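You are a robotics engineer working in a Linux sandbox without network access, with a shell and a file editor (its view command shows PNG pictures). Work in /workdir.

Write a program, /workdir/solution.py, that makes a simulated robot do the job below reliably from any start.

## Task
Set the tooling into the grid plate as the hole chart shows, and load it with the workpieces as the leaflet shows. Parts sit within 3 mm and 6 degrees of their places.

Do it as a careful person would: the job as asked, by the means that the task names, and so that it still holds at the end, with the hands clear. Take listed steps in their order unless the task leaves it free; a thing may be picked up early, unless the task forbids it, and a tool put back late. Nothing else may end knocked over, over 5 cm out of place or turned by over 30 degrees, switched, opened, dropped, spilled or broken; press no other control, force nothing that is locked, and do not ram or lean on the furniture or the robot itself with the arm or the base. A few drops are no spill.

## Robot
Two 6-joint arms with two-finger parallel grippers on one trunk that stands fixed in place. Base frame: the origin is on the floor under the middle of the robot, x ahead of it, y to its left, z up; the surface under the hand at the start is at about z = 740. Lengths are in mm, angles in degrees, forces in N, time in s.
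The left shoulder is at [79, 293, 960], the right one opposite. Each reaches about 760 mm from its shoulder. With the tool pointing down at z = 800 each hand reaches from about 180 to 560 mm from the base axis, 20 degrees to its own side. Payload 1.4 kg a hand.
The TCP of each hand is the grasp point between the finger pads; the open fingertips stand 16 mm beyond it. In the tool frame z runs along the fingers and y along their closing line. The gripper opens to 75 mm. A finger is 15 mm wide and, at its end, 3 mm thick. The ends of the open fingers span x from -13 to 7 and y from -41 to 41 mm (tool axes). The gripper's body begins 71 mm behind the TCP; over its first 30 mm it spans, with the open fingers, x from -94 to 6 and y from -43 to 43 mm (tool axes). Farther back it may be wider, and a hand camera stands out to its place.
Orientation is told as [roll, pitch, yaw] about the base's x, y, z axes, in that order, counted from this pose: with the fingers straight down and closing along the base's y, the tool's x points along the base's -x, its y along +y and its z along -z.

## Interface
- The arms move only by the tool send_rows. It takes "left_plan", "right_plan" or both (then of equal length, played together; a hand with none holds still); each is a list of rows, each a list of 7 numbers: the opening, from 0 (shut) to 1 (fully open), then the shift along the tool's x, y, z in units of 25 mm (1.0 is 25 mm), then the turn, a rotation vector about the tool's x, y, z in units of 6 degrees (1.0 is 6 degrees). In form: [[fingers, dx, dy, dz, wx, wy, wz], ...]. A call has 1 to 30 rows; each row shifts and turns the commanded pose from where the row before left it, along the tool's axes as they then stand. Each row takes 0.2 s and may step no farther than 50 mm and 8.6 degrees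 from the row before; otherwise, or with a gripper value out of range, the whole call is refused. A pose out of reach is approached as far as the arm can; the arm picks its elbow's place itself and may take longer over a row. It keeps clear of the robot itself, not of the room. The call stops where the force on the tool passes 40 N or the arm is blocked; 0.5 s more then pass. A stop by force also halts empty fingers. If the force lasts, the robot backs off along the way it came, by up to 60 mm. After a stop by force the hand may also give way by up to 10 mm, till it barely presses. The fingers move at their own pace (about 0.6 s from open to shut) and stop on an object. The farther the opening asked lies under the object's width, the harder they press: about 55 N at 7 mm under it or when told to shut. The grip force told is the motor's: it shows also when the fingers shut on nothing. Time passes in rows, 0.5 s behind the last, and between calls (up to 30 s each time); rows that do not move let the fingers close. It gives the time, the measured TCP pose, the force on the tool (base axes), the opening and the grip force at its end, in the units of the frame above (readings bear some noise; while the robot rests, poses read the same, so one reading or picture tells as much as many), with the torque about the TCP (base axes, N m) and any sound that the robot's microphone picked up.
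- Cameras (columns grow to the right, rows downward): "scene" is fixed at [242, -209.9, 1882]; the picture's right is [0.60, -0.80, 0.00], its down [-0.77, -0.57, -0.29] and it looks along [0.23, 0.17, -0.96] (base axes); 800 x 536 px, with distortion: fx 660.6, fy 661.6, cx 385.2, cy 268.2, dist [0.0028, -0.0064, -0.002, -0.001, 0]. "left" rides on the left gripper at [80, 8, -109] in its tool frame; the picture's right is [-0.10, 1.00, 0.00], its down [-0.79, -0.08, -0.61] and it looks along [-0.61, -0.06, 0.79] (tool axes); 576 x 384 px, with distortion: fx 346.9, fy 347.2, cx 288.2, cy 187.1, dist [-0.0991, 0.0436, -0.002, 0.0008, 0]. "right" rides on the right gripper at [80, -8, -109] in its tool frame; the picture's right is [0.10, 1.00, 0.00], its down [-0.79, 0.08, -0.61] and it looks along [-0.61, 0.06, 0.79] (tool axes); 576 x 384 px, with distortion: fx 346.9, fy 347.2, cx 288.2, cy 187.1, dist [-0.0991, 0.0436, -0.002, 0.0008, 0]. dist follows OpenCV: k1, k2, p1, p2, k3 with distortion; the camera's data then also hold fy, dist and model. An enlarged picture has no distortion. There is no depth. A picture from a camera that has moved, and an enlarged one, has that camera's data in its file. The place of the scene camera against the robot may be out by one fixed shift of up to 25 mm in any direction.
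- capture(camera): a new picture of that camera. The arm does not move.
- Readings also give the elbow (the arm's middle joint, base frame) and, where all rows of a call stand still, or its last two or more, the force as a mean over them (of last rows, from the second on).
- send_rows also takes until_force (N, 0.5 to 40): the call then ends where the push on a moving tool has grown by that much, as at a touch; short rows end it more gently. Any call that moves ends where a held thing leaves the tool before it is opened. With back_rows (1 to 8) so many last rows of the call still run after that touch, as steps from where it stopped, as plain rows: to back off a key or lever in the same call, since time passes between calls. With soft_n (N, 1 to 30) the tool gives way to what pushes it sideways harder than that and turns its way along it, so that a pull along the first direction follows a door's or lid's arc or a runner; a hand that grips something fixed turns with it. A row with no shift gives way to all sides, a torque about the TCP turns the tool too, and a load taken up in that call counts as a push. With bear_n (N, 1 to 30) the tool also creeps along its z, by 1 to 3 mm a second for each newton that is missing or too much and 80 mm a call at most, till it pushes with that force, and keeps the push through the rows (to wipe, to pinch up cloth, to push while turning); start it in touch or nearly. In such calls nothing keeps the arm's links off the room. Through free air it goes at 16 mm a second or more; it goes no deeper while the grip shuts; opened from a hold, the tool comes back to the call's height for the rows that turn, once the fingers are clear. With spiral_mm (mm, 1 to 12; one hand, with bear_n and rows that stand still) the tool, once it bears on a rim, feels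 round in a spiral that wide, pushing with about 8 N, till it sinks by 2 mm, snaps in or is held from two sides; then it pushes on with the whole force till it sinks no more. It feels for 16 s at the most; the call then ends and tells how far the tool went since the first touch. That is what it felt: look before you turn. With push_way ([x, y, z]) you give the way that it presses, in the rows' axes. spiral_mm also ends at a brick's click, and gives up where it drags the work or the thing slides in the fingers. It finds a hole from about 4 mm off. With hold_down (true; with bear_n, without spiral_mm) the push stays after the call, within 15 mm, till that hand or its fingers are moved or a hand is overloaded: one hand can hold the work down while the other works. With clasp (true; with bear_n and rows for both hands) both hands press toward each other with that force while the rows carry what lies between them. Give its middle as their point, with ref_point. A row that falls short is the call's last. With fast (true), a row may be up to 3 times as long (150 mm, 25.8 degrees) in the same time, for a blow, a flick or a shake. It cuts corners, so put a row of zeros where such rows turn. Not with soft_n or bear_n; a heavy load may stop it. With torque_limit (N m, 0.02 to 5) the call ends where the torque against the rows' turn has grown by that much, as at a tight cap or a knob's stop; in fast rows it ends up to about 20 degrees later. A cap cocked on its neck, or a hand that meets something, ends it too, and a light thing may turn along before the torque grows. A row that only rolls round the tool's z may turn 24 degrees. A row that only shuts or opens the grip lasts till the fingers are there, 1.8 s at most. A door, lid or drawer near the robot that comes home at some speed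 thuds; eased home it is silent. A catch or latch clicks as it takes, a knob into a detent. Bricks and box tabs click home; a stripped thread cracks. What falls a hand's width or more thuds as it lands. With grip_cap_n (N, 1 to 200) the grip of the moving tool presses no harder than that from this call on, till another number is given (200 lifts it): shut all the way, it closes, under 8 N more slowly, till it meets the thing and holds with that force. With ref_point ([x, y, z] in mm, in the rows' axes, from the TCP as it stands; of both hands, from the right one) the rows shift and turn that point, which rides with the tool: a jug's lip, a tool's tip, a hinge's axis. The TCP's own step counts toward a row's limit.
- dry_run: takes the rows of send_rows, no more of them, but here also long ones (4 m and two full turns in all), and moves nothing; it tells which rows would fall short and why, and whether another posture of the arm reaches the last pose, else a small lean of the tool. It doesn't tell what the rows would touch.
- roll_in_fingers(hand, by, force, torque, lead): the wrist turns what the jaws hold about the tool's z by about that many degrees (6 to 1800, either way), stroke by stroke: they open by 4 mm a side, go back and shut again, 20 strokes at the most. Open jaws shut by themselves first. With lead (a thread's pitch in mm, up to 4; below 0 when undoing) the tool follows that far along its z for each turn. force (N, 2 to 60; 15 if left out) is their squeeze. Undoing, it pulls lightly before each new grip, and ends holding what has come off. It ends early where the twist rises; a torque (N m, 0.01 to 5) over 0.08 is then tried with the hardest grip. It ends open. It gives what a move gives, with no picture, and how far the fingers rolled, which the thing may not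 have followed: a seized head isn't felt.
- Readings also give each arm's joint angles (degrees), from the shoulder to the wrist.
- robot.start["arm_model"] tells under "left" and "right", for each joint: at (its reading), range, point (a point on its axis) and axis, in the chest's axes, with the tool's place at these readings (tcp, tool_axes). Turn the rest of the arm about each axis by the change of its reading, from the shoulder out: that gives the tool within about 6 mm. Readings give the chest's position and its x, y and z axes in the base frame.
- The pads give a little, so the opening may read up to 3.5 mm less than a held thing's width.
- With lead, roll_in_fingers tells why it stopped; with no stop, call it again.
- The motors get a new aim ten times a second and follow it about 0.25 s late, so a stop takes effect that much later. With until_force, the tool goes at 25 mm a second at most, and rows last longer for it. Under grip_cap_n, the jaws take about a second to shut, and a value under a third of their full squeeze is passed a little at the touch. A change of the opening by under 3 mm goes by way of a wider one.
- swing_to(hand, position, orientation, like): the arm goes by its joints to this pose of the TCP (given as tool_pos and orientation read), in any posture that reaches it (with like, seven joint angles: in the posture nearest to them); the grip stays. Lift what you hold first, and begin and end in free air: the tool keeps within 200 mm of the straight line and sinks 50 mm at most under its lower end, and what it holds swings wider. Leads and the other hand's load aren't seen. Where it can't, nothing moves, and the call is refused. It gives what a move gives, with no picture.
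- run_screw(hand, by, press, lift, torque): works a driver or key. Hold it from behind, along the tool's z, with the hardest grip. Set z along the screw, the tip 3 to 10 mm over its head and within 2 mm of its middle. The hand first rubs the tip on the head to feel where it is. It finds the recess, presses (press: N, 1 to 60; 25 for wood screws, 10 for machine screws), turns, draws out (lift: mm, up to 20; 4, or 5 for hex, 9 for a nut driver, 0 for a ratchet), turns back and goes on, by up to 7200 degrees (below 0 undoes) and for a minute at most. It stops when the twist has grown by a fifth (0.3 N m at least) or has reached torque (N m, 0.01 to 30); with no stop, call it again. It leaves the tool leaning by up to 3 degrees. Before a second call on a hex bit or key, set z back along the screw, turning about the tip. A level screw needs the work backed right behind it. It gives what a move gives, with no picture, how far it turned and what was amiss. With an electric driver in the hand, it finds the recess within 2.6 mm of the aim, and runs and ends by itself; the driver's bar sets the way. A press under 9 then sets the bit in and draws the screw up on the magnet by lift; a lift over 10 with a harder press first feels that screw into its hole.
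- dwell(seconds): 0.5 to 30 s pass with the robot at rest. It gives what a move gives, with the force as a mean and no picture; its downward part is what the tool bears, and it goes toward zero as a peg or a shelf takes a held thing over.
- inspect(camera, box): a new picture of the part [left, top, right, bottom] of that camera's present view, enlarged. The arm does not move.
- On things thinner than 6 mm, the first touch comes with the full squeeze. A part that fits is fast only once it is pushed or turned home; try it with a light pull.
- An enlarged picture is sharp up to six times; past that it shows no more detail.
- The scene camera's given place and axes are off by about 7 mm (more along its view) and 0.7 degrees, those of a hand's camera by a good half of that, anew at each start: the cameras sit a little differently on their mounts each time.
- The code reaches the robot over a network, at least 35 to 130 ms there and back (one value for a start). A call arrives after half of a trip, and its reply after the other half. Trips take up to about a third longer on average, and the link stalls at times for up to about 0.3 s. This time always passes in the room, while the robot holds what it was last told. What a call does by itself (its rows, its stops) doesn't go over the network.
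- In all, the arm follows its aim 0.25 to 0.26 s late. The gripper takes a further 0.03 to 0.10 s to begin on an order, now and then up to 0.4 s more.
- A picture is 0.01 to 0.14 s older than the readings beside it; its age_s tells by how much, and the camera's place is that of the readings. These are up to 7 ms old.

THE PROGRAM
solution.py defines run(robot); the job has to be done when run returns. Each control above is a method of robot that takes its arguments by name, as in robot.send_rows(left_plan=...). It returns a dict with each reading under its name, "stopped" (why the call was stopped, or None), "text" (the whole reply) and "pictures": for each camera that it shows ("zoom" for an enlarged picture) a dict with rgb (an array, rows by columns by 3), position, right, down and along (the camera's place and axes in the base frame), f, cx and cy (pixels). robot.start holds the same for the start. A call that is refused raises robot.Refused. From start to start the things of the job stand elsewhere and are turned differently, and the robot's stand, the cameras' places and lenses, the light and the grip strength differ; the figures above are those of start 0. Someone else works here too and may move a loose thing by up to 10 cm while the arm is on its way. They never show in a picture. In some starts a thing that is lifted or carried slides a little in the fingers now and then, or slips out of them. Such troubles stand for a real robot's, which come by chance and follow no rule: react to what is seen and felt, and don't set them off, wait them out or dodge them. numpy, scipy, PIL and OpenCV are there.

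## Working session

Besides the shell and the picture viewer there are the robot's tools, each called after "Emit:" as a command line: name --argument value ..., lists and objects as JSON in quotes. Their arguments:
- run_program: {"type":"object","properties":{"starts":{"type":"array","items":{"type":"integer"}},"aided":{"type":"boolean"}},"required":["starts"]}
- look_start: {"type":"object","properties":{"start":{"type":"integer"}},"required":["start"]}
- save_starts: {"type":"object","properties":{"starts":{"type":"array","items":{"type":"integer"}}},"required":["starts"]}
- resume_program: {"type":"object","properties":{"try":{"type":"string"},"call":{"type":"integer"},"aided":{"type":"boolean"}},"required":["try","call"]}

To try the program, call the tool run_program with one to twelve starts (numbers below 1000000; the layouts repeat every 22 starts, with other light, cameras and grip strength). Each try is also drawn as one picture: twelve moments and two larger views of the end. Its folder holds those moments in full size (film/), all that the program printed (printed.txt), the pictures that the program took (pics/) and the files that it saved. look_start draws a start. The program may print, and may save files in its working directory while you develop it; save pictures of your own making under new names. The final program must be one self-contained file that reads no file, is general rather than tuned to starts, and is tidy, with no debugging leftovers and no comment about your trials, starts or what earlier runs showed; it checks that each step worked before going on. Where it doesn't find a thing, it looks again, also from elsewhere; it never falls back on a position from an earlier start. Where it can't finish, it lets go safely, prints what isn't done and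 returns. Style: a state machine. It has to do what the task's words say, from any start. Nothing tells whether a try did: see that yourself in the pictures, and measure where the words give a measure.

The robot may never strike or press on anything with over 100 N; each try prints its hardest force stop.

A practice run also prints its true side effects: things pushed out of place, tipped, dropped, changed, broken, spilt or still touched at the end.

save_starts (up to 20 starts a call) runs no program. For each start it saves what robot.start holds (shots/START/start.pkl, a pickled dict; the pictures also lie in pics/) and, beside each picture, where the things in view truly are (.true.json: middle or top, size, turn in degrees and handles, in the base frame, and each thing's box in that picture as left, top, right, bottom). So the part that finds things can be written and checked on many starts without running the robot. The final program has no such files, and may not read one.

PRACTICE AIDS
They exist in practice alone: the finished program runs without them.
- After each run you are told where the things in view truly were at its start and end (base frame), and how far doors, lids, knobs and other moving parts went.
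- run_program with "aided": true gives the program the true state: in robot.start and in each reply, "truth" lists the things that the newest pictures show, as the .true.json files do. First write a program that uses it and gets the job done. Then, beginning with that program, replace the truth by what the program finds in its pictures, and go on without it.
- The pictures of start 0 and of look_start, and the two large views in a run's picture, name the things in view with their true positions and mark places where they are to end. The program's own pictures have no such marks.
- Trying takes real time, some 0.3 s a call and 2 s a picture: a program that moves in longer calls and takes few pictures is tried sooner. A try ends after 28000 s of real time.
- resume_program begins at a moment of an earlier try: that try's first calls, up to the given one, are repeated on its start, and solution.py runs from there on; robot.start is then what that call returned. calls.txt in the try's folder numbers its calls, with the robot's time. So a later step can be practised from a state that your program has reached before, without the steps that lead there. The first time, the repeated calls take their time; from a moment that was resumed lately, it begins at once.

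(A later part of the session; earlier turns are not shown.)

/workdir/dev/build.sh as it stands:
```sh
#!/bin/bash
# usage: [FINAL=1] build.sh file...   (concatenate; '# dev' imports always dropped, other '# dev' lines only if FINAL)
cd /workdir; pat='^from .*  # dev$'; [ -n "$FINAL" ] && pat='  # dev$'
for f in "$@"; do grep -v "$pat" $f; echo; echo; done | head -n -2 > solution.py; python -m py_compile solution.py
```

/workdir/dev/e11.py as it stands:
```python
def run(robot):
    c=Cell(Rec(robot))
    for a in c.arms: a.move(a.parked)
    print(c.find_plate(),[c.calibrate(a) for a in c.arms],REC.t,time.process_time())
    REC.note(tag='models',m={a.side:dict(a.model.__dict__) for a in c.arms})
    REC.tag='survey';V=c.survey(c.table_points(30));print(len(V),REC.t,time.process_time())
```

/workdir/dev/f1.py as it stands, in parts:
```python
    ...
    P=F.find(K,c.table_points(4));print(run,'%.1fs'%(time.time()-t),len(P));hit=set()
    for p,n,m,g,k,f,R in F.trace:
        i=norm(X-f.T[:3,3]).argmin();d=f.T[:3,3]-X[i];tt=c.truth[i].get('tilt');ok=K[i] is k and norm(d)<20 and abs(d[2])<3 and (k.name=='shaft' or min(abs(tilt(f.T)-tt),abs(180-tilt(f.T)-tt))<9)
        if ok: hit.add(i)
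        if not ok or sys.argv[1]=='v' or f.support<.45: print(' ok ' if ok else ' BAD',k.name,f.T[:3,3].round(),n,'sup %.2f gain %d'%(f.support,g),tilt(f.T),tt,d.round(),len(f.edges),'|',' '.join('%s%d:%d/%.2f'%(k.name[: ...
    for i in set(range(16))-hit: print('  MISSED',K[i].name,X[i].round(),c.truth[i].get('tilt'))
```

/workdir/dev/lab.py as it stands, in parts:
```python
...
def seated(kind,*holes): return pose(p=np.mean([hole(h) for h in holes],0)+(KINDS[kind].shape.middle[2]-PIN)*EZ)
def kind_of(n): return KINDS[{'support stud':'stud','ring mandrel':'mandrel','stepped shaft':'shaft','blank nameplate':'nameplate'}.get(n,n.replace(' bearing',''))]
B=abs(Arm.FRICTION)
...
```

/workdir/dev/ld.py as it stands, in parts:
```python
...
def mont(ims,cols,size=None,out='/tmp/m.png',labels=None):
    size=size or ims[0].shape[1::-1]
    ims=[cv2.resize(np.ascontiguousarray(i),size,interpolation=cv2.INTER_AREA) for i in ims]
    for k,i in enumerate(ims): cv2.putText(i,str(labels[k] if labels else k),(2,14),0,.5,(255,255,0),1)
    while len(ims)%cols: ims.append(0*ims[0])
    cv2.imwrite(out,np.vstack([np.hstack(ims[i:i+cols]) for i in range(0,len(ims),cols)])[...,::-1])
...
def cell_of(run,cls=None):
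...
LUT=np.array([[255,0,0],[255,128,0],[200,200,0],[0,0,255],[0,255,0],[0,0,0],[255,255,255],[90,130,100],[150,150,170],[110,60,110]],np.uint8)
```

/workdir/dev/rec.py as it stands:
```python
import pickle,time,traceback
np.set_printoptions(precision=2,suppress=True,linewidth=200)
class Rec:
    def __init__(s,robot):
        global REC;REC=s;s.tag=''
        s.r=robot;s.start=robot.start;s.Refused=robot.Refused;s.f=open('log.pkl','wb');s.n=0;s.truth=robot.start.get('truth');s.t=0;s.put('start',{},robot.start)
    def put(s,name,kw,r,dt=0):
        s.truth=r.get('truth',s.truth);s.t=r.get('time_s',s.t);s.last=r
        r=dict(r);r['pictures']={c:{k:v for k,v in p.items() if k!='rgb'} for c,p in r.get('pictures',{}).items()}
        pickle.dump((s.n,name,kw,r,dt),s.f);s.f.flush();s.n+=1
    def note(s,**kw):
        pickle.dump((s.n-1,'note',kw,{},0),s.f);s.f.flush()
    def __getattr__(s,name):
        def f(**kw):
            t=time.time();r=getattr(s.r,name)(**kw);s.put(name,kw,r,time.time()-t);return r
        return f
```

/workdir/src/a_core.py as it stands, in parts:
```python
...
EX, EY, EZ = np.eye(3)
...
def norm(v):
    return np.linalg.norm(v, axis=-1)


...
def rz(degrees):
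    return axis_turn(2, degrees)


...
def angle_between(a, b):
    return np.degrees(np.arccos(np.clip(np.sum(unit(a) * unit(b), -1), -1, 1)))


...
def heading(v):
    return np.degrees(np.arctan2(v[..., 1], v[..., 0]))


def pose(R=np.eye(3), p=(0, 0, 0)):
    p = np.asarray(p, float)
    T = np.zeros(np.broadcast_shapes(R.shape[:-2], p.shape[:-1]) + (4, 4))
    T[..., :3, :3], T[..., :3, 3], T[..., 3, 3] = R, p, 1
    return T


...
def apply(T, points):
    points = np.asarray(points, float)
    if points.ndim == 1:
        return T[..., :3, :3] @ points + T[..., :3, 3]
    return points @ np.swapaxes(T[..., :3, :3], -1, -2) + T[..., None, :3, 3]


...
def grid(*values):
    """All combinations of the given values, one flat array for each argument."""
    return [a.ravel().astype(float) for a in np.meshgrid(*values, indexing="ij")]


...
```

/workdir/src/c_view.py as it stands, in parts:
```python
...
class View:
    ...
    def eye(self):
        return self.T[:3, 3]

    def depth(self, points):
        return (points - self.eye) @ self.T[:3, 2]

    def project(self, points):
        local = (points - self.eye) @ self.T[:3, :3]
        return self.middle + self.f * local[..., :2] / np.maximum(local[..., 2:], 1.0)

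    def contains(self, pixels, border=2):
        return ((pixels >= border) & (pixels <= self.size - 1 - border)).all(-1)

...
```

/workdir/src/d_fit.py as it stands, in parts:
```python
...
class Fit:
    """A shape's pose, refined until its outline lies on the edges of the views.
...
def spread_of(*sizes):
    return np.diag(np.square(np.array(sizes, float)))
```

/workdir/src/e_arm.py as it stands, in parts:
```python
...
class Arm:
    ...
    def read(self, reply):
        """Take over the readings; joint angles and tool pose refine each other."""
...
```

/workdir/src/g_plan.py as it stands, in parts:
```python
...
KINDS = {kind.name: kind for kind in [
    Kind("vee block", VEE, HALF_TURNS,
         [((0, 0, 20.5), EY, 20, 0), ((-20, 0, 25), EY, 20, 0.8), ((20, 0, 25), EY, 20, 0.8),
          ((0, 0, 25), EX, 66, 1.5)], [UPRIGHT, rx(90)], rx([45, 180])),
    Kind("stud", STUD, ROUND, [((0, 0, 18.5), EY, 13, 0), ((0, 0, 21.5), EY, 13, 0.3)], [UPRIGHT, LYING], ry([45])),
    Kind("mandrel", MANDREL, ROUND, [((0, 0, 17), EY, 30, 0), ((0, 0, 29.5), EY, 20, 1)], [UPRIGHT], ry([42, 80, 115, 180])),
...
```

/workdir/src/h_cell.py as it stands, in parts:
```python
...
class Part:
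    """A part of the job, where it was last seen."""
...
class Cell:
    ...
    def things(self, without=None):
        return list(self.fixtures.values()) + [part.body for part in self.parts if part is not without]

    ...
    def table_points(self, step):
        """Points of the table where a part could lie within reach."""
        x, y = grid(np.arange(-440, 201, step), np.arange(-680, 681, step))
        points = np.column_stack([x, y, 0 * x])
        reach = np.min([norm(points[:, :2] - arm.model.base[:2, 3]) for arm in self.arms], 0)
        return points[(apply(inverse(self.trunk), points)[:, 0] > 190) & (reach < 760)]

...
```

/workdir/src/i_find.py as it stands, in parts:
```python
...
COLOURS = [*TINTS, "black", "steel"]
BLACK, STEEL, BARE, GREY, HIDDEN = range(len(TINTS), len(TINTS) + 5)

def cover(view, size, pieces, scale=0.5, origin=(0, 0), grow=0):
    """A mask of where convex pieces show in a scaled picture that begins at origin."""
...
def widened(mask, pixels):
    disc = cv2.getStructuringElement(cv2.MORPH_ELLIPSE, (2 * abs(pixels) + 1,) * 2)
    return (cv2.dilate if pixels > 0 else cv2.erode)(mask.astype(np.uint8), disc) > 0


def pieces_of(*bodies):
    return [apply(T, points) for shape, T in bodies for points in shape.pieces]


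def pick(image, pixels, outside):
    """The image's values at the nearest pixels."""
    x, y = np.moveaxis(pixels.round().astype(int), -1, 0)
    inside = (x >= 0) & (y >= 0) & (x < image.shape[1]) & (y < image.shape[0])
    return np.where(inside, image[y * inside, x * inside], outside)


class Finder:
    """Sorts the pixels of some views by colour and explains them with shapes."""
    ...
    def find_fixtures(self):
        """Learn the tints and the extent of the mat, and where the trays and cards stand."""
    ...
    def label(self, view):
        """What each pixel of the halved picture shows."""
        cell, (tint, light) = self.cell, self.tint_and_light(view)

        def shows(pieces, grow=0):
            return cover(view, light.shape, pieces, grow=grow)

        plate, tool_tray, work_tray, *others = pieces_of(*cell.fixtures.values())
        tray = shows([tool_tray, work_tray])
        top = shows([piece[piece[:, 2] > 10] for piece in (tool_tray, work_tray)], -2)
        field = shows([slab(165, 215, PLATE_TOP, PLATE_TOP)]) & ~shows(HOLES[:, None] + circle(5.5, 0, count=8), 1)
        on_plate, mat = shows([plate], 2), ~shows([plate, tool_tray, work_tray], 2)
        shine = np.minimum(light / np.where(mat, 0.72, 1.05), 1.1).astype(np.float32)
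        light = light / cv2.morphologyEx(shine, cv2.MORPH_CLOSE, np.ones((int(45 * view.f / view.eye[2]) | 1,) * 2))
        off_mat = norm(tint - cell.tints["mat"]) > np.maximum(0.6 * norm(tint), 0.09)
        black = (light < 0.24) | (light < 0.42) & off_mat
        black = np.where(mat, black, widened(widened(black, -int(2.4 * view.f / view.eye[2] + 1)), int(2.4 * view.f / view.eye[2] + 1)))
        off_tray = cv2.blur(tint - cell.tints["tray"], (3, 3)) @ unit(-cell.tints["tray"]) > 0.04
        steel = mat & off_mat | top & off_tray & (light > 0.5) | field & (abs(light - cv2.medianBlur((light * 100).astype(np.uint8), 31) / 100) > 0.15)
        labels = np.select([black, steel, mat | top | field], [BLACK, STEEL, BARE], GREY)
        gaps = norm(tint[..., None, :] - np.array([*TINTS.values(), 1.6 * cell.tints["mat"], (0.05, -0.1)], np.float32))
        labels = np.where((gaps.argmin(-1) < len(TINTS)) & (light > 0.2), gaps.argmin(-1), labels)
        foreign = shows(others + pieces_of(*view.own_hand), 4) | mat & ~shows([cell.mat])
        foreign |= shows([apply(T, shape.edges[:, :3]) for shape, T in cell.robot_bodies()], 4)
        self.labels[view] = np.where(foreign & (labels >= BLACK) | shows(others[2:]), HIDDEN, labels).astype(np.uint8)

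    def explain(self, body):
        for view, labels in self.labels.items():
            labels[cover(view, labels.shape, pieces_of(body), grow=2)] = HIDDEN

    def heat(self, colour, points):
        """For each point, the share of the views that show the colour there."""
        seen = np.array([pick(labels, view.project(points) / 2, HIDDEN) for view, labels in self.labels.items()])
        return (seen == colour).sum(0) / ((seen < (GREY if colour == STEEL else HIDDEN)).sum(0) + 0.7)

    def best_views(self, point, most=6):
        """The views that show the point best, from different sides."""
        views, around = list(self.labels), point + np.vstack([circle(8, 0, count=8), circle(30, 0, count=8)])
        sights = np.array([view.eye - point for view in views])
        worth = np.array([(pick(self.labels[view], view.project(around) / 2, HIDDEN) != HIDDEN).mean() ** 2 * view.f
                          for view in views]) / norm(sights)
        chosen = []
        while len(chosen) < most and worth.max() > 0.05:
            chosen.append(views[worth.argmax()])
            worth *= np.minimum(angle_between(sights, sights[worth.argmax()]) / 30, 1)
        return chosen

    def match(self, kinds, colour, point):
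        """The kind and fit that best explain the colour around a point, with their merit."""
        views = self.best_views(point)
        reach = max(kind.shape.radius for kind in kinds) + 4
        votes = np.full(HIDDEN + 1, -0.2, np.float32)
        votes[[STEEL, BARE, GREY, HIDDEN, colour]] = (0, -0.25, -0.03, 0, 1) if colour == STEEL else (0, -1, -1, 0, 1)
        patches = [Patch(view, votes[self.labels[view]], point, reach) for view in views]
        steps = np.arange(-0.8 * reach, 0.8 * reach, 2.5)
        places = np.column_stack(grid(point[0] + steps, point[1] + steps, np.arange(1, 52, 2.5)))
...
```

```bash
cd /workdir && python - <<'E'
s=open('src/i_find.py').read()
a=s.index("    def heat(");b=s.index("    def best_views")
s=s[:a]+'''    def warm_points(self, points, colours):
        """For each colour, the points where most of the views show it."""
        seen = np.array([pick(labels, view.project(points) / 2, np.uint8(HIDDEN))
                         for view, labels in self.labels.items()])
        return [points[2 * (seen == colour).sum(0) > (seen < (GREY if colour == STEEL else HIDDEN)).sum(0)]
                for colour in colours]

'''+s[b:]
a=s.index("    def match(");
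s=s[:a]+'''    def guesses(self, kind, votes, point):
        """For each way that a kind may lean, the pose near point that gets most votes, with these."""
        reach = kind.shape.radius + 4
        patches = [Patch(view, image, point, reach, 20) for view, image in votes.items()]
        steps = np.linspace(-0.8, 0.8, 27) * reach
        places = np.column_stack(grid(point[0] + steps, point[1] + steps, np.arange(1, 52, 2.5)))
        spots = [patch.spots(places) for patch in patches]
        for lean in kind.leans:
            bottom = places[:, 2] + (kind.shape.corners @ lean[2]).min()
            afloat = np.where(bottom > -2, 1.5 * bottom, np.inf)
            span = 1 if kind.round and abs(lean[2, 2]) > 0.999 else 360
            options = []
            for R in rz(np.arange(0, span, 12 if kind.shape.radius > 35 else 30)) @ lean:
                score = np.mean([patch.scores(kind.shape, R)[spot] for patch, spot in zip(patches, spots)], 0) - afloat
                options.append((score.max(), kind, pose(R, places[score.argmax()])))
            yield max(options, key=lambda option: option[0])

    def match(self, kinds, colour, point):
        """The kind and the fit that best explain a colour around a point, and their votes."""
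        views = self.best_views(point)
        worth = np.full(HIDDEN + 1, -0.2, np.float32)
        worth[[STEEL, BARE, GREY, HIDDEN, colour]] = (0, -0.25, -0.03, 0, 1) if colour == STEEL else (0, -1, -1, 0, 1)
        votes = {view: worth[self.labels[view]] for view in views}
        guesses = [guess for kind in kinds for guess in self.guesses(kind, votes, point)]
        patches = [Patch(view, image, point, 60, 50) for view, image in votes.items()]
        top, results = max(score for score, _, _ in guesses), []
        for score, kind, T in guesses:
            if score > top - 0.3 * abs(top) - 60:
                fit = Fit(kind.shape, T, spread_of(3, 3, 3, 8, 8, 8), views, self.cell.things())
                results.append((kind, fit, np.mean([patch.score(kind.shape, fit.T) for patch in patches])))
        top = max(score for _, _, score in results)
        self.last = results  # dev
        return max(results, key=lambda result: result[1].support + result[2] / (abs(top) + 150))

    def find(self, kinds, points):
        """Parts of the given kinds above the given points of the table, the surest first."""
        for view in self.views:
            self.label(view)
        for part in self.cell.parts:
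            self.explain(part.body)
        found, colours = [], sorted({COLOURS.index(kind.shape.colour) for kind in kinds})
        space = np.vstack([points + z * EZ for z in range(7, 50, 9)])
        for colour, warm in zip(colours, self.warm_points(space, colours)):
            alike = [kind for kind in kinds if kind.shape.colour == COLOURS[colour]]
            for _ in range(2 + 2 * len(alike)):
                warm = self.warm_points(warm, [colour])[0]
                near = max(cKDTree(warm).query_ball_point(warm, 16), key=len, default=[])
                if len(near) < (5 if colour == STEEL else 30):
                    break
                point = warm[near].mean(0)
                warm = warm[norm(warm - point) > 9]
                kind, fit, score = self.match(list(dict.fromkeys(alike)), colour, point)
                self.trace.append((point, len(near), score, kind, fit, self.last))  # dev
                if fit.support > 0.3 and score > (20 if colour == STEEL else 150):
                    found.append((fit.support, Part(kind, fit.T)))
                    self.explain((kind.shape, fit.T))
        return [part for _, part in sorted(found, key=lambda entry: -entry[0])]


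class Patch:
    """A view's votes in a square around a point, scaled so that reach mm are half pixels."""

    def __init__(self, view, votes, point, reach, half):
        self.view, self.point, self.half, self.area = view, point, half, (reach / half) ** 2
        self.scale, self.middle = view.depth(point) / view.f * half / reach, view.project(point)
        warp = np.column_stack([2 * self.scale * np.eye(2), 2 * half - self.middle * self.scale])
        self.votes = cv2.warpAffine(votes, warp, (4 * half + 1,) * 2) * self.area

    def mask(self, shape, T, half):
        return cover(self.view, (2 * half + 1,) * 2, pieces_of((shape, T)), self.scale,
                     self.middle - half / self.scale)

    def score(self, shape, T):
        return self.votes[self.mask(shape, T, 2 * self.half)].sum()

    def scores(self, shape, R):
        """The score of a turned shape for each of its shifts across the patch."""
        mask = self.mask(shape, pose(R, self.point), self.half)
        return cv2.matchTemplate(self.votes.astype(np.float32), mask.astype(np.float32), cv2.TM_CCORR).ravel()

    def spots(self, places):
        """Which of these scores belong to the given places."""
        shifts = ((self.view.project(places) - self.middle) * self.scale).round().astype(int)
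        return (np.clip(shifts, -self.half, self.half) + self.half) @ [1, 2 * self.half + 1]
'''
open('src/i_find.py','w').write(s)
s=open('dev/f1.py').read()
s=s.replace("for p,n,m,g,k,f,R in","for p,n,g,k,f,R in").replace("for g,k,f,s in R","for k,f,g in R")
open('dev/f1.py','w').write(s)
E
export OMP_NUM_THREADS=1; python dev/f1.py q 44 45 47 48 50 51 52 > /tmp/a.txt & python dev/f1.py q 55 57 61 62 63 65 > /tmp/b.txt; wait; cat /tmp/a.txt /tmp/b.txt
```

```text
runs/015_start44 13.5s 16
 BAD vee block [-144.  145.   13.] 30 sup 0.33 gain 132 38 32 [-8. -1.  1.] 4 | ve80:131/0.26 ve38:132/0.33 ve173:75/0.26 bl5:93/0.24 bl32:0/0.38 bl63:-34/0.20 bl94:10/0.25
runs/016_start45 16.4s 18
 BAD green knob [  78. -200.   23.] 85 sup 0.66 gain 405 144 0 [ -9. -10.   1.] 5 | gr0:358/0.73 gr96:398/0.34 gr38:400/0.53 gr144:405/0.66 gr177:362/0.74
 BAD black ring [ 110. -408.    3.] 112 sup 0.75 gain 587 1 0 [ -9. -12.  -4.] 4 | bl1:587/0.75 bl1:595/0.74 bl50:555/0.40 bl84:527/0.33
 BAD stud [132. 139.  20.] 26 sup 0.43 gain 106 56 0 [ 2. -8.  4.] 3 | sh88:-13/0.20 sh82:55/0.21 st15:98/0.32 st81:101/0.39 st56:106/0.43 ma6:52/0.21 ma43:49/0.23 ma75:58/0.21 ma120:65/0.26 ma173:61/0.21
 BAD shaft [243.  46.   7.] 24 sup 0.43 gain 439 85 0 [116. -54. -10.] 3 | sh85:439/0.43 sh76:454/0.40
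 BAD stud [ 102. -101.    6.] 7 sup 0.69 gain -7 90 0 [ 16.  89. -16.] 2 | st7:-4/0.29 st90:-7/0.69 st39:-1/0.36 ma7:-56/0.34 ma18:-55/0.37 ma47:-52/0.34 ma126:-42/0.31 ma166:-48/0.28
 BAD stud [-82.  -7.  11.] 6 sup 0.48 gain -9 47 0 [ 83. -20.   1.] 6 | st6:-5/0.36 st95:-15/0.40 st47:-9/0.48 ma17:-43/0.30 ma39:-42/0.29 ma75:-43/0.24 ma111:-39/0.30 ma173:-47/0.26
 BAD shaft [236.  54.  13.] 5 sup 0.31 gain 40 84 0 [110. -46.  -4.] 2 | sh84:40/0.31 sh84:40/0.27 st9:2/0.43 st86:12/0.45 st49:16/0.27 ma4:12/0.30 ma41:13/0.21 ma71:12/0.23 ma125:15/0.33 ma175:9/0.32
 BAD stud [-88.  82.  10.] 5 sup 0.48 gain -8 34 0 [76. -5. -6.] 6 | st17:-5/0.40 st90:-10/0.00 st34:-8/0.48 ma19:-51/0.36 ma44:-46/0.28 ma90:-45/0.26 ma122:-49/0.29 ma157:-54/0.32
  MISSED black ring [ 120. -396.    7.] 0
  MISSED green knob [  87. -190.   22.] 0
  MISSED stud [130. 147.  16.] 0
runs/016_start47 23.6s 19
 BAD knob nest [-118.  138.   16.] 123 sup 0.35 gain 2145 171 31 [ 8. -5.  3.] 6 | ve7:1337/0.27 ve90:1529/0.28 ve50:1499/0.35 ve179:1448/0.27 kn3:2090/0.30 kn86:1650/0.30 kn31:2045/0.36 kn171:2145/0.35
 BAD shaft [-407.  606.   17.] 40 sup 0.47 gain 369 85 0 [-220.  198.   -1.] 1 | sh91:344/0.33 sh85:369/0.47 st93:193/0.20 st46:223/0.22 ma15:358/0.24 ma45:354/0.23 ma85:363/0.31 ma111:357/0.22 ma160:349/0.25
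 BAD shaft [222. 423.  12.] 40 sup 0.42 gain 853 85 0 [169. -45.  -5.] 1 | sh85:853/0.42 sh71:891/0.38 ma117:592/0.25 ma162:574/0.24
 BAD shaft [-410.  299.   14.] 20 sup 0.25 gain 912 91 0 [-187.   18.   -2.] 4 | sh91:912/0.25 sh75:895/0.26
 BAD stud [166. 418.   7.] 12 sup 0.44 gain 35 88 0 [113. -49. -10.] 2 | sh93:5/0.43 sh81:2/0.33 st8:9/0.42 st88:35/0.44 st36:39/0.35 ma10:10/0.45 ma35:33/0.29 ma76:29/0.33 ma119:25/0.43 ma179:23/0.50
 BAD stud [-84. -25.  12.] 7 sup 0.41 gain -4 28 0 [49. -7.  2.] 6 | sh91:-65/0.48 sh78:-51/0.39 st10:-5/0.41 st90:-12/0.34 st28:-4/0.41 ma15:-44/0.33 ma47:-41/0.25 ma89:-42/0.25 ma116:-43/0.24 ma157:-52/0.28
 BAD shaft [-410.  291.    9.] 7 sup 0.30 gain 781 94 0 [-187.   11.   -7.] 4 | sh94:781/0.30 sh82:775/0.25
 BAD shaft [-409.  286.   16.] 6 sup 0.29 gain 683 79 0 [-186.    5.    0.] 3 | sh85:602/0.25 sh79:683/0.29
 BAD stud [-88.  25.  12.] 6 sup 0.46 gain -5 12 0 [45. 43.  2.] 6 | sh94:-42/0.40 sh82:-40/0.33 st12:-5/0.46 st80:-5/0.31 st45:-4/0.31 ma21:-25/0.33 ma72:-26/0.34 ma95:-22/0.23 ma114:-19/0.26 ma169:-26/0.31
 BAD stud [-84.   4.  12.] 5 sup 0.50 gain -4 42 0 [49. 22.  2.] 6 | sh87:-49/0.48 sh82:-44/0.39 st6:-5/0.37 st90:-8/0.00 st42:-4/0.50 ma18:-29/0.35 ma38:-27/0.36 ma88:-29/0.30 ma109:-21/0.30 ma168:-31/0.33
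  MISSED knob nest [-126.  142.   13.] 31
runs/016_start48 27.2s 15
 BAD black ring [ -86. -417.    4.] 100 sup 0.80 gain 640 1 0 [-13.  -7.  -3.] 5 | bl1:640/0.80 bl21:630/0.39 bl56:584/0.35 bl85:522/0.32
 BAD stud [141. 332.  22.] 19 sup 0.36 gain 54 54 0 [  9. -10.   6.] 6 | sh80:-10/0.12 st21:50/0.25 st91:38/0.34 st54:54/0.36
 BAD stud [ -77. -117.   10.] 8 sup 0.33 gain -8 50 0 [-13.  36. -12.] 5 | st3:-8/0.30 st93:-11/0.00 st50:-8/0.33 ma18:-33/0.35 ma52:-30/0.34 ma76:-32/0.22 ma124:-32/0.33 ma170:-32/0.33
 BAD shaft [229. 208.  18.] 8 sup 0.36 gain 9 79 0 [118.  66.   1.] 1 | sh86:5/0.31 sh79:9/0.36 st13:9/0.24 st93:13/0.27 st57:9/0.35 ma5:11/0.21 ma40:11/0.26 ma89:6/0.27 ma107:7/0.28 ma165:10/0.31
 BAD stud [-83. -19.  12.] 6 sup 0.41 gain -7 50 0 [ 58. -59.   2.] 6 | st5:-7/0.38 st90:-9/0.00 st50:-7/0.41 ma22:-48/0.30 ma35:-46/0.31 ma80:-44/0.27 ma95:-48/0.23 ma160:-48/0.25
 BAD shaft [228. 170.  21.] 5 sup 0.36 gain 12 85 0 [117.  28.   4.] 2 | sh91:0/0.30 sh85:12/0.36 st10:9/0.31 st94:13/0.21 st47:13/0.21 ma15:15/0.28 ma15:8/0.31 ma71:8/0.28 ma112:7/0.35 ma176:10/0.35
 BAD shaft [231. 326.  16.] 5 sup 0.43 gain 4 88 0 [ 99. -17.   0.] 2 | sh96:0/0.28 sh88:4/0.43 st11:3/0.24 st91:0/0.26 st55:3/0.26 ma23:4/0.24 ma46:3/0.24 ma79:2/0.29 ma112:0/0.33 ma175:1/0.34
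  MISSED black ring [ -73. -410.    7.] 0
  MISSED stud [132. 343.  16.] 0
runs/016_start50 19.9s 17
 BAD shaft [237. -86.  10.] 42 sup 0.41 gain 623 88 33 [124.  55.  -6.] 4 | sh88:623/0.41 sh88:608/0.36
 BAD mandrel [176. -92.  12.] 10 sup 0.39 gain 7 173 33 [63. 48. -4.] 3 | sh92:14/0.33 sh79:4/0.32 st4:6/0.27 st87:7/0.31 st31:13/0.31 ma14:6/0.31 ma50:7/0.32 ma94:8/0.28 ma121:5/0.34 ma173:7/0.39
 BAD shaft [241. -25.  54.] 8 sup 0.14 gain 121 94 0 [110. -44.  38.] 1 | sh94:121/0.14 sh77:113/0.10 st14:11/0.29 st88:12/0.40 st33:17/0.34 ma17:8/0.33 ma47:11/0.15 ma72:3/0.18 ma118:9/0.30 ma173:14/0.53
 BAD stud [-89. 104.  15.] 6 sup 0.35 gain -7 3 0 [ 74. -25.  -1.] 5 | st3:-7/0.35 st92:-9/0.00 st21:-7/0.31 ma12:-32/0.30 ma46:-30/0.39 ma79:-30/0.29 ma116:-32/0.27 ma173:-32/0.38
 BAD shaft [219. 367.  19.] 6 sup 0.44 gain 3 87 0 [89. 50.  2.] 2 | sh85:0/0.32 sh87:3/0.44 st12:3/0.31 st94:4/0.28 st48:6/0.28 ma12:5/0.24 ma41:5/0.26 ma75:7/0.25 ma104:7/0.24 ma168:2/0.31
 BAD shaft [ 186. -147.   16.] 6 sup 0.55 gain 0 85 33 [73. -7. -0.] 2 | sh88:7/0.45 sh85:0/0.55 st6:11/0.27 st90:6/0.31 st55:6/0.29 ma16:9/0.35 ma42:8/0.16 ma84:6/0.27 ma105:10/0.27 ma165:7/0.34
runs/016_start51 21.8s 17
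 BAD shaft [226.  19.  18.] 6 sup 0.34 gain 333 84 0 [106.  -5.   1.] 1 | sh94:325/0.34 sh84:333/0.34 st16:258/0.22 st83:273/0.22 st47:303/0.17 ma8:269/0.19 ma51:264/0.22 ma68:287/0.20 ma122:300/0.16 ma170:273/0.24
 BAD stud [-88. -23.  10.] 5 sup 0.40 gain -9 12 0 [ 50. -11.  -7.] 6 | st10:-7/0.36 st91:-9/0.00 st12:-9/0.40 ma16:-43/0.32 ma31:-40/0.30 ma78:-42/0.24 ma118:-36/0.35 ma170:-47/0.25
 BAD stud [ 53. 117.  14.] 5 sup 0.32 gain -8 22 0 [-67.  93.  -3.] 5 | st4:-9/0.23 st92:-21/0.19 st22:-8/0.32 ma1:-55/0.35 ma48:-51/0.44 ma64:-50/0.26 ma103:-60/0.25 ma167:-55/0.28
runs/016_start52 16.3s 17
 BAD vee block [ -2. 491.  14.] 118 sup 0.73 gain 1130 1 0 [-18.  11.  -4.] 6 | ve1:1130/0.73 ve91:882/0.37 ve44:894/0.35 ve179:1065/0.47 bl22:636/0.32 bl68:706/0.27 bl80:641/0.41
 BAD mandrel [-20. 404.  15.] 113 sup 0.76 gain 581 40 41 [-19.  10.   0.] 6 | sh79:348/0.30 ma7:560/0.43 ma40:581/0.76 ma83:570/0.38 ma115:572/0.42 ma175:555/0.48
 BAD stud [132. 132.  27.] 26 sup 0.40 gain 111 89 0 [-2. 12. 11.] 2 | sh87:82/0.23 sh78:59/0.21 st25:101/0.32 st89:111/0.40 st53:77/0.51 ma3:73/0.21 ma43:69/0.21 ma71:75/0.20 ma133:59/0.30 ma175:87/0.27
 BAD stud [137. 453.  16.] 23 sup 0.65 gain 49 1 0 [-21.  14.  -0.] 3 | st1:49/0.65 st79:45/0.36 st68:78/0.45
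 BAD shaft [-380.  292.   47.] 23 sup 0.24 gain 918 77 0 [-133.   18.   31.] 2 | sh89:780/0.21 sh77:918/0.24
 BAD shaft [-385.  315.   34.] 23 sup 0.27 gain 915 82 0 [-138.   40.   18.] 1 | sh89:906/0.21 sh82:915/0.27
 BAD shaft [-404.  336.   15.] 16 sup 0.24 gain 605 76 0 [-157.   62.   -1.] 2 | sh94:491/0.20 sh76:605/0.24
 BAD shaft [-381.  275.   45.] 13 sup 0.27 gain 739 78 0 [-134.    1.   29.] 2 | sh91:610/0.22 sh78:739/0.27
 BAD mandrel [210.  65.  18.] 9 sup 0.51 gain 24 23 0 [68. 28.  2.] 1 | sh93:29/0.48 sh82:29/0.38 st16:23/0.40 st96:20/0.38 st29:26/0.43 ma23:24/0.51 ma48:26/0.42 ma91:18/0.42 ma109:25/0.40 ma171:26/0.34
 BAD shaft [-379.  301.   47.] 8 sup 0.21 gain 977 76 0 [-133.   27.   31.] 2 | sh90:831/0.23 sh76:977/0.21
 BAD stud [ 94. 110.  15.] 7 sup 0.35 gain -4 40 0 [-40.  -9.  -1.] 3 | sh78:0/0.31 st13:-9/0.28 st86:-16/0.38 st40:-4/0.35 ma3:-50/0.38 ma45:-41/0.48 ma73:-41/0.31 ma118:-40/0.23 ma152:-46/0.33
 BAD shaft [166. 230.  29.] 6 sup 0.38 gain 1 75 0 [ 33. 110.  13.] 3 | sh94:-1/0.34 sh75:1/0.38 st15:-45/0.20 st88:-78/0.51 st67:-28/0.21
 BAD stud [-91.  77.  12.] 5 sup 0.41 gain -9 7 0 [ 76. 133.  -5.] 6 | st7:-9/0.41 st100:-10/0.41 st44:-8/0.28 ma13:-41/0.30 ma35:-38/0.33 ma80:-37/0.28 ma130:-43/0.39 ma168:-42/0.28
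  MISSED vee block [ 16. 480.  18.] 0
  MISSED mandrel [ -1. 394.  15.] 41
  MISSED stud [158. 439.  16.] 0
  MISSED stud [134. 120.  16.] 0
runs/016_start55 15.4s 18
 BAD nameplate [   2. -312.   21.] 123 sup 0.82 gain 2657 1 0 [ -6. -21.   0.] 6 | na1:2657/0.82 na1:2647/0.77 na1:2659/0.79
 BAD brass ring [  96. -271.   19.] 117 sup 0.82 gain 792 1 0 [ -4. -25.  -0.] 6 | br1:792/0.82 br33:724/0.54 br44:755/0.51 br89:758/0.40
 BAD blue knob [ 103. -418.   10.] 99 sup 0.82 gain 570 0 0 [-11. -25.   0.] 4 | bl0:570/0.82 bl97:551/0.44 bl43:497/0.60 bl150:552/0.48 bl177:566/0.81
 BAD green knob [  54. -136.   13.] 83 sup 0.69 gain 373 90 90 [  0. -23.   1.] 6 | gr6:277/0.48 gr90:373/0.69 gr42:370/0.46 gr143:366/0.48 gr170:291/0.49
 BAD knob nest [-166.  125.   11.] 123 sup 0.47 gain 1840 1 0 [ 22. -13.  -1.] 5 | ve9:1187/0.29 ve105:1350/0.26 ve45:1321/0.34 ve176:1219/0.23 kn1:1840/0.47 kn91:1485/0.30 kn35:1313/0.31 kn180:1808/0.47
 BAD vee block [-58. 487.  17.] 120 sup 0.80 gain 1233 0 0 [ 29. -15.  -1.] 6 | ve0:1233/0.80 ve98:1076/0.37 ve56:1074/0.30 ve180:1103/0.42 bl97:640/0.32
 BAD black ring [  42. -438.    5.] 111 sup 0.83 gain 714 0 0 [-10. -24.  -2.] 6 | bl0:714/0.83 bl29:653/0.40 bl47:674/0.46 bl77:689/0.43
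 BAD vee block [-156.  426.   18.] 104 sup 0.82 gain 1013 0 0 [ 25. -12.  -0.] 4 | ve0:1013/0.82 ve93:619/0.28 ve36:704/0.29 ve180:988/0.48 bl36:511/0.23 bl66:663/0.21 bl91:684/0.31
 BAD black ring [-212.  122.   13.] 34 sup 0.41 gain 85 8 0 [-24. -16.   1.] 5 | ve4:74/0.35 ve92:77/0.35 ve47:64/0.36 ve172:71/0.26 bl8:85/0.41 bl27:89/0.37 bl48:55/0.30 bl86:91/0.33
 BAD mandrel [132.  44.  18.] 119 sup 0.83 gain 819 0 0 [  9. -26.   1.] 4 | sh95:665/0.23 sh87:633/0.22 ma0:819/0.83 ma42:777/0.41 ma93:790/0.40 ma119:772/0.45 ma159:759/0.45
 BAD mandrel [-162.  281.   18.] 110 sup 0.80 gain 697 0 0 [ 18. -12.   1.] 5 | ma0:697/0.80 ma32:677/0.43 ma82:667/0.31 ma122:653/0.43 ma178:653/0.50
 BAD shaft [237.  12.  46.] 29 sup 0.34 gain 244 92 0 [114. -58.  29.] 3 | sh92:244/0.34 sh82:236/0.27 st3:190/0.25 st48:198/0.24 ma10:255/0.23 ma46:273/0.17 ma73:239/0.25 ma100:252/0.25 ma173:251/0.22
 BAD stud [  8. 429.  18.] 25 sup 0.74 gain 53 0 0 [ 25. -19.   2.] 6 | st0:53/0.74 st87:48/0.35 st44:77/0.40 ma43:6/0.24 ma84:0/0.27 ma119:8/0.25
 BAD stud [-89.  -2.  14.] 9 sup 0.41 gain -2 7 0 [54. 59.  2.] 5 | sh92:-26/0.41 sh83:-30/0.44 st7:-2/0.41 st80:-1/0.36 st30:0/0.37 ma16:-15/0.21 ma53:-16/0.27 ma83:-19/0.31 ma116:-12/0.34 ma174:-18/0.20
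 BAD stud [-84. 116.  15.] 6 sup 0.43 gain -6 48 0 [66. 62. -1.] 5 | sh92:-37/0.24 sh83:-40/0.22 st2:-8/0.35 st95:-7/0.42 st48:-6/0.43 ma10:-32/0.32 ma39:-30/0.41 ma82:-30/0.32 ma105:-27/0.31 ma171:-34/0.31
 BAD stud [-93. -29.   3.] 6 sup 0.37 gain -3 76 0 [50. 32. -9.] 5 | sh91:-30/0.41 sh79:-29/0.36 st4:-6/0.35 st76:-3/0.37 st62:-4/0.31 ma8:-15/0.21 ma52:-14/0.29 ma79:-15/0.34 ma117:-13/0.36 ma167:-18/0.22
 BAD stud [163.  14.  40.] 5 sup 0.35 gain 28 90 0 [ 39. -56.  23.] 2 | sh90:0/0.23 sh76:10/0.24 st8:27/0.22 st90:28/0.35 st47:-3/0.23 ma11:-20/0.23 ma40:7/0.22 ma80:0/0.29 ma115:-12/0.31 ma171:-3/0.23
  MISSED vee block [-87. 502.  18.] 0
  MISSED vee block [-181.  438.   18.] 0
  MISSED stud [-47. 456.  16.] 0
  MISSED nameplate [   7. -291.   21.] 0
  MISSED mandrel [-180.  294.   17.] 0
  MISSED brass ring [ 100. -246.   19.] 0
  MISSED mandrel [123.  70.  17.] 0
  MISSED black ring [  53. -414.    7.] 0
  MISSED knob nest [-188.  138.   12.] 0
  MISSED green knob [  54. -112.   12.] 90
  MISSED blue knob [ 114. -393.   10.] 0
numpy/_core/fromnumeric.py:3860: RuntimeWarning: Mean of empty slice.
  return _methods._mean(a, axis=axis, dtype=dtype,
numpy/_core/_methods.py:144: RuntimeWarning: invalid value encountered in scalar divide
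  ret = ret.dtype.type(ret / rcount)
Traceback (most recent call last):
  File "/workdir/dev/f1.py", line 11, in <module>
    P=F.find(K,c.table_points(4));print(run,'%.1fs'%(time.time()-t),len(P));hit=set()
  File "/workdir/src/i_find.py", line 185, in find
    kind, fit, score = self.match(list(dict.fromkeys(alike)), colour, point)
                       ~~~~~~~~~~^^^^^^^^^^^^^^^^^^^^^^^^^^^^^^^^^^^^^^^^^^^
  File "/workdir/src/i_find.py", line 164, in match
    top = max(score for _, _, score in results)
ValueError: max() iterable argument is empty
```

```bash
cd /workdir && python - <<'E'
s=open('src/i_find.py').read()
s=s.replace("result[1].support + result[2] / (abs(top) + 150))","result[1].support + 0.4 * result[2] / (abs(top) + 150))")
s=s.replace("""                fit = Fit(kind.shape, T, spread_of(3, 3, 3, 8, 8, 8), views, self.cell.things())
""","""                fit = max((Fit(kind.shape, T, spread_of(4, 4, 4, 8, 8, 8), views, self.cell.things(), reaches)
                           for reaches in ((5, 2.5, 1.2), (10, 6, 3, 1.2))), key=lambda fit: fit.support)
""")
s=s.replace("""                if len(near) < (5 if colour == STEEL else 30):
""","""                if not alike or len(near) < (5 if colour == STEEL else 30):
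""")
s=s.replace("""                kind, fit, score = self.match(list(dict.fromkeys(alike)), colour, point)
""","""                views = self.best_views(point)
                if len(views) < 2:
                    continue
                kind, fit, score = self.match(list(dict.fromkeys(alike)), colour, point, views)
""")
s=s.replace("""                    self.explain((kind.shape, fit.T))
""","""                    self.explain((kind.shape, fit.T))
                    if fit.support > SURE:
                        alike.remove(kind)
""")
s=s.replace("def match(self, kinds, colour, point):","def match(self, kinds, colour, point, views):").replace("""        views = self.best_views(point)
        worth = np.full""","""        worth = np.full""")
s=s.replace("BLACK, STEEL, BARE,","SURE = 0.58\nBLACK, STEEL, BARE,",1)
s=s.replace("field & (abs(light - cv2.medianBlur((light * 100).astype(np.uint8), 31) / 100) > 0.15)","field & off_plate")
s=s.replace("        steel = mat &","        off_plate = widened(widened(abs(light - cv2.medianBlur((light * 100).astype(np.uint8), 31) / 100) > 0.15, -2), 2)\n        steel = mat &")
open('src/i_find.py','w').write(s)
E
cat > dev/f1.py <<'E'
import sys,glob,time,pickle;sys.path.insert(0,'/workdir/dev')
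from ld import *
from i_find import *
def kind_of(n): return KINDS[{'support stud':'stud','ring mandrel':'mandrel','stepped shaft':'shaft','blank nameplate':'nameplate'}.get(n,n.replace(' bearing',''))]
def tilt(T): return round(float(angle_between(T[:3,2],EZ)))
for st in sys.argv[1:]:
    run=glob.glob('runs/01[5-7]_start'+st)[0]
    V=views(run,('survey',));c=cell_of(run)
    F=Finder(c,V);F.find_fixtures();t=time.time()
    K=[kind_of(t['name']) for t in c.truth];X=np.array([apply(c.trunk,np.array(t['centre'])-740*EZ) for t in c.truth])
    P=F.find(K,c.table_points(4));dt=time.time()-t;hit=set();Y=np.array([p.T[:3,3] for p in P[:13]]);I=norm(X-Y[:,None]).argmin(1)
    M=cv2.estimateAffinePartial2D(X[I,:2].copy(),Y[:,:2].copy(),method=cv2.LMEDS)[0];X=apply(pose(rz(heading(M[:,0])),[*M[:,2],0]),X);D=[];out=[];S=[]
    for p,n,g,k,f,R in F.trace:
        i=norm(X-f.T[:3,3]).argmin();d=f.T[:3,3]-X[i];tt=c.truth[i].get('tilt');ok=K[i] is k and norm(d)<5 and (k.name=='shaft' or min(abs(tilt(f.T)-tt),abs(180-tilt(f.T)-tt))<9)
        if ok: hit.add(i);D.append(d);S.append(f.support)
        if not ok and (f.support>.5 or norm(d)<20) or ok and f.support<SURE: out+=['  %s %s %s sup %.2f gain %d tilt %d/%d d %s views %d'%('ok' if ok else 'BAD',k.name,f.T[:3,3].round(),f.support,g,tilt(f.T),tt,d.round(),len(f.edges))]
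    print(st,'%.0fs'%dt,len(P),len(F.trace),'rms',np.sqrt(np.mean(np.square(D),0)),'scale %.4f'%norm(M[:,0]),'missed',[K[i].name for i in set(range(16))-hit]);print(*out,sep='\n',end='\n'*bool(out))
    pickle.dump(({n:T for n,(s,T) in c.fixtures.items()},[(p.kind.name,p.T) for p in P[:16]]),open('/tmp/found%s.pkl'%st,'wb'))
E
export OMP_NUM_THREADS=1; python dev/f1.py 44 45 47 48 50 51 52 > /tmp/a.txt & python dev/f1.py 55 57 61 62 63 65 > /tmp/b.txt; wait; cat /tmp/a.txt /tmp/b.txt; dev/build.sh src/[a-h]_*.py dev/rec.py dev/e11.py
```

```text
44 12s 16 16 rms [0.65 0.58 0.93] scale 1.0005 missed []
45 11s 17 17 rms [0.9  0.77 1.55] scale 1.0023 missed ['black ring', 'stud']
  BAD black ring [ 111. -408.    3.] sup 0.75 gain 585 tilt 1/0 d [ 3. -2. -4.] views 4
  BAD stud [133. 141.  25.] sup 0.44 gain 93 tilt 84/0 d [8. 5. 9.] views 3
47 11s 18 22 rms [0.9  0.87 1.27] scale 1.0023 missed []
48 13s 15 22 rms [0.6  0.45 1.31] scale 1.0004 missed ['stud']
  BAD stud [129. 333.  33.] sup 0.36 gain 59 tilt 52/0 d [-6.  2. 17.] views 6
  BAD stud [ -72. -115.    5.] sup 0.68 gain -15 tilt 52/0 d [  1.  45. -17.] views 4
50 11s 17 18 rms [0.92 0.56 1.33] scale 1.0003 missed []
  ok blue knob [ -48. -398.   12.] sup 0.52 gain 438 tilt 97/90 d [-0.  0.  0.] views 6
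51 11s 16 16 rms [0.87 0.86 1.39] scale 1.0010 missed []
  ok shaft [ 103. -467.   15.] sup 0.57 gain 1620 tilt 92/0 d [ 2. -3.  3.] views 2
52 10s 19 23 rms [1.17 1.21 1.49] scale 1.0038 missed ['stud', 'stud']
  BAD stud [135. 128.  21.] sup 0.50 gain 73 tilt 53/0 d [10. -3.  5.] views 2
  BAD stud [136. 453.  16.] sup 0.65 gain 49 tilt 1/0 d [-6.  2.  0.] views 3
  BAD stud [124. 255.   7.] sup 0.51 gain -77 tilt 86/0 d [ -1. 124.  -9.] views 2
  BAD stud [-391.  233.   22.] sup 0.54 gain 30 tilt 89/0 d [-132.  -44.    6.] views 1
  BAD stud [ 68. 118.   7.] sup 0.51 gain -15 tilt 89/0 d [-57. -14.  -9.] views 3
55 12s 17 17 rms [0.83 0.97 1.11] scale 1.0026 missed []
57 12s 17 17 rms [0.97 0.58 1.14] scale 1.0015 missed []
61 16s 15 27 rms [1.25 1.32 1.7 ] scale 1.0023 missed ['vee block', 'shaft', 'stud', 'stud', 'stud', 'black ring']
  BAD black ring [ 98. 471.  19.] sup 0.36 gain 429 tilt 90/0 d [-20.   1.   1.] views 4
  BAD black ring [ -92. -318.   19.] sup 0.38 gain 145 tilt 73/33 d [-3.  1.  3.] views 6
  BAD black ring [ -92. -318.   19.] sup 0.39 gain 146 tilt 75/33 d [-3.  1.  3.] views 6
  BAD black ring [ -92. -318.   19.] sup 0.39 gain 149 tilt 74/33 d [-3.  1.  3.] views 6
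  BAD black ring [ -92. -318.   19.] sup 0.38 gain 158 tilt 75/33 d [-3.  1.  3.] views 6
  BAD vee block [122. 470.  15.] sup 0.71 gain -10 tilt 0/0 d [ 4.  1. -3.] views 3
62 11s 18 18 rms [1.02 0.68 1.51] scale 1.0013 missed []
  ok shaft [ 158. -215.   15.] sup 0.58 gain 760 tilt 87/110 d [2. 0. 3.] views 3
63 11s 15 25 rms [0.68 0.83 1.82] scale 1.0018 missed ['stud', 'stud']
65 12s 16 18 rms [1.06 0.44 1.42] scale 0.9998 missed []
```

```bash
cd /workdir && cat > dev/f2.py <<'E'
import sys,glob,time,pickle;sys.path.insert(0,'/workdir/dev')
from ld import *
from i_find import *
ims=[];lab=[]
for a in sys.argv[1:]:
    st,*pts=a.split(':');run=glob.glob('runs/01[5-9]_start'+st)[-1]
    V=views(run,('survey',));c=cell_of(run);F=Finder(c,V);F.find_fixtures()
    if pts==['s']: pts=['%d,%d'%tuple(apply(c.trunk,t['centre'])[:2]) for t in c.truth if 'stud' in t['name']];print(pts)
    for p in pts:
        X=np.array([*map(float,p.split(',')),15]);W=[v for v in V if v.contains(v.project(X),5)][:6];row=[]
        for v in W:
            F.label(v);m=v.project(X);r=int(90*v.f/v.depth(X))
            row+=[cv2.getRectSubPix(v.rgb,(r,r),tuple(m))[::-1,::-1],cv2.getRectSubPix(LUT[F.labels[v]],(r//2,r//2),tuple(m/2))[::-1,::-1]]
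        ims+=row+[np.zeros((9,9,3),np.uint8)]*(12-len(row));lab+=[st+' '+p]+['']*11
mont(ims,12,(150,150),labels=lab)
E
python dev/f2.py 48:140,335 45:130,140 63:s 61:-92,-318:120,470
```

```text
['5,425', '-148,11', '-157,263', '119,357']
```

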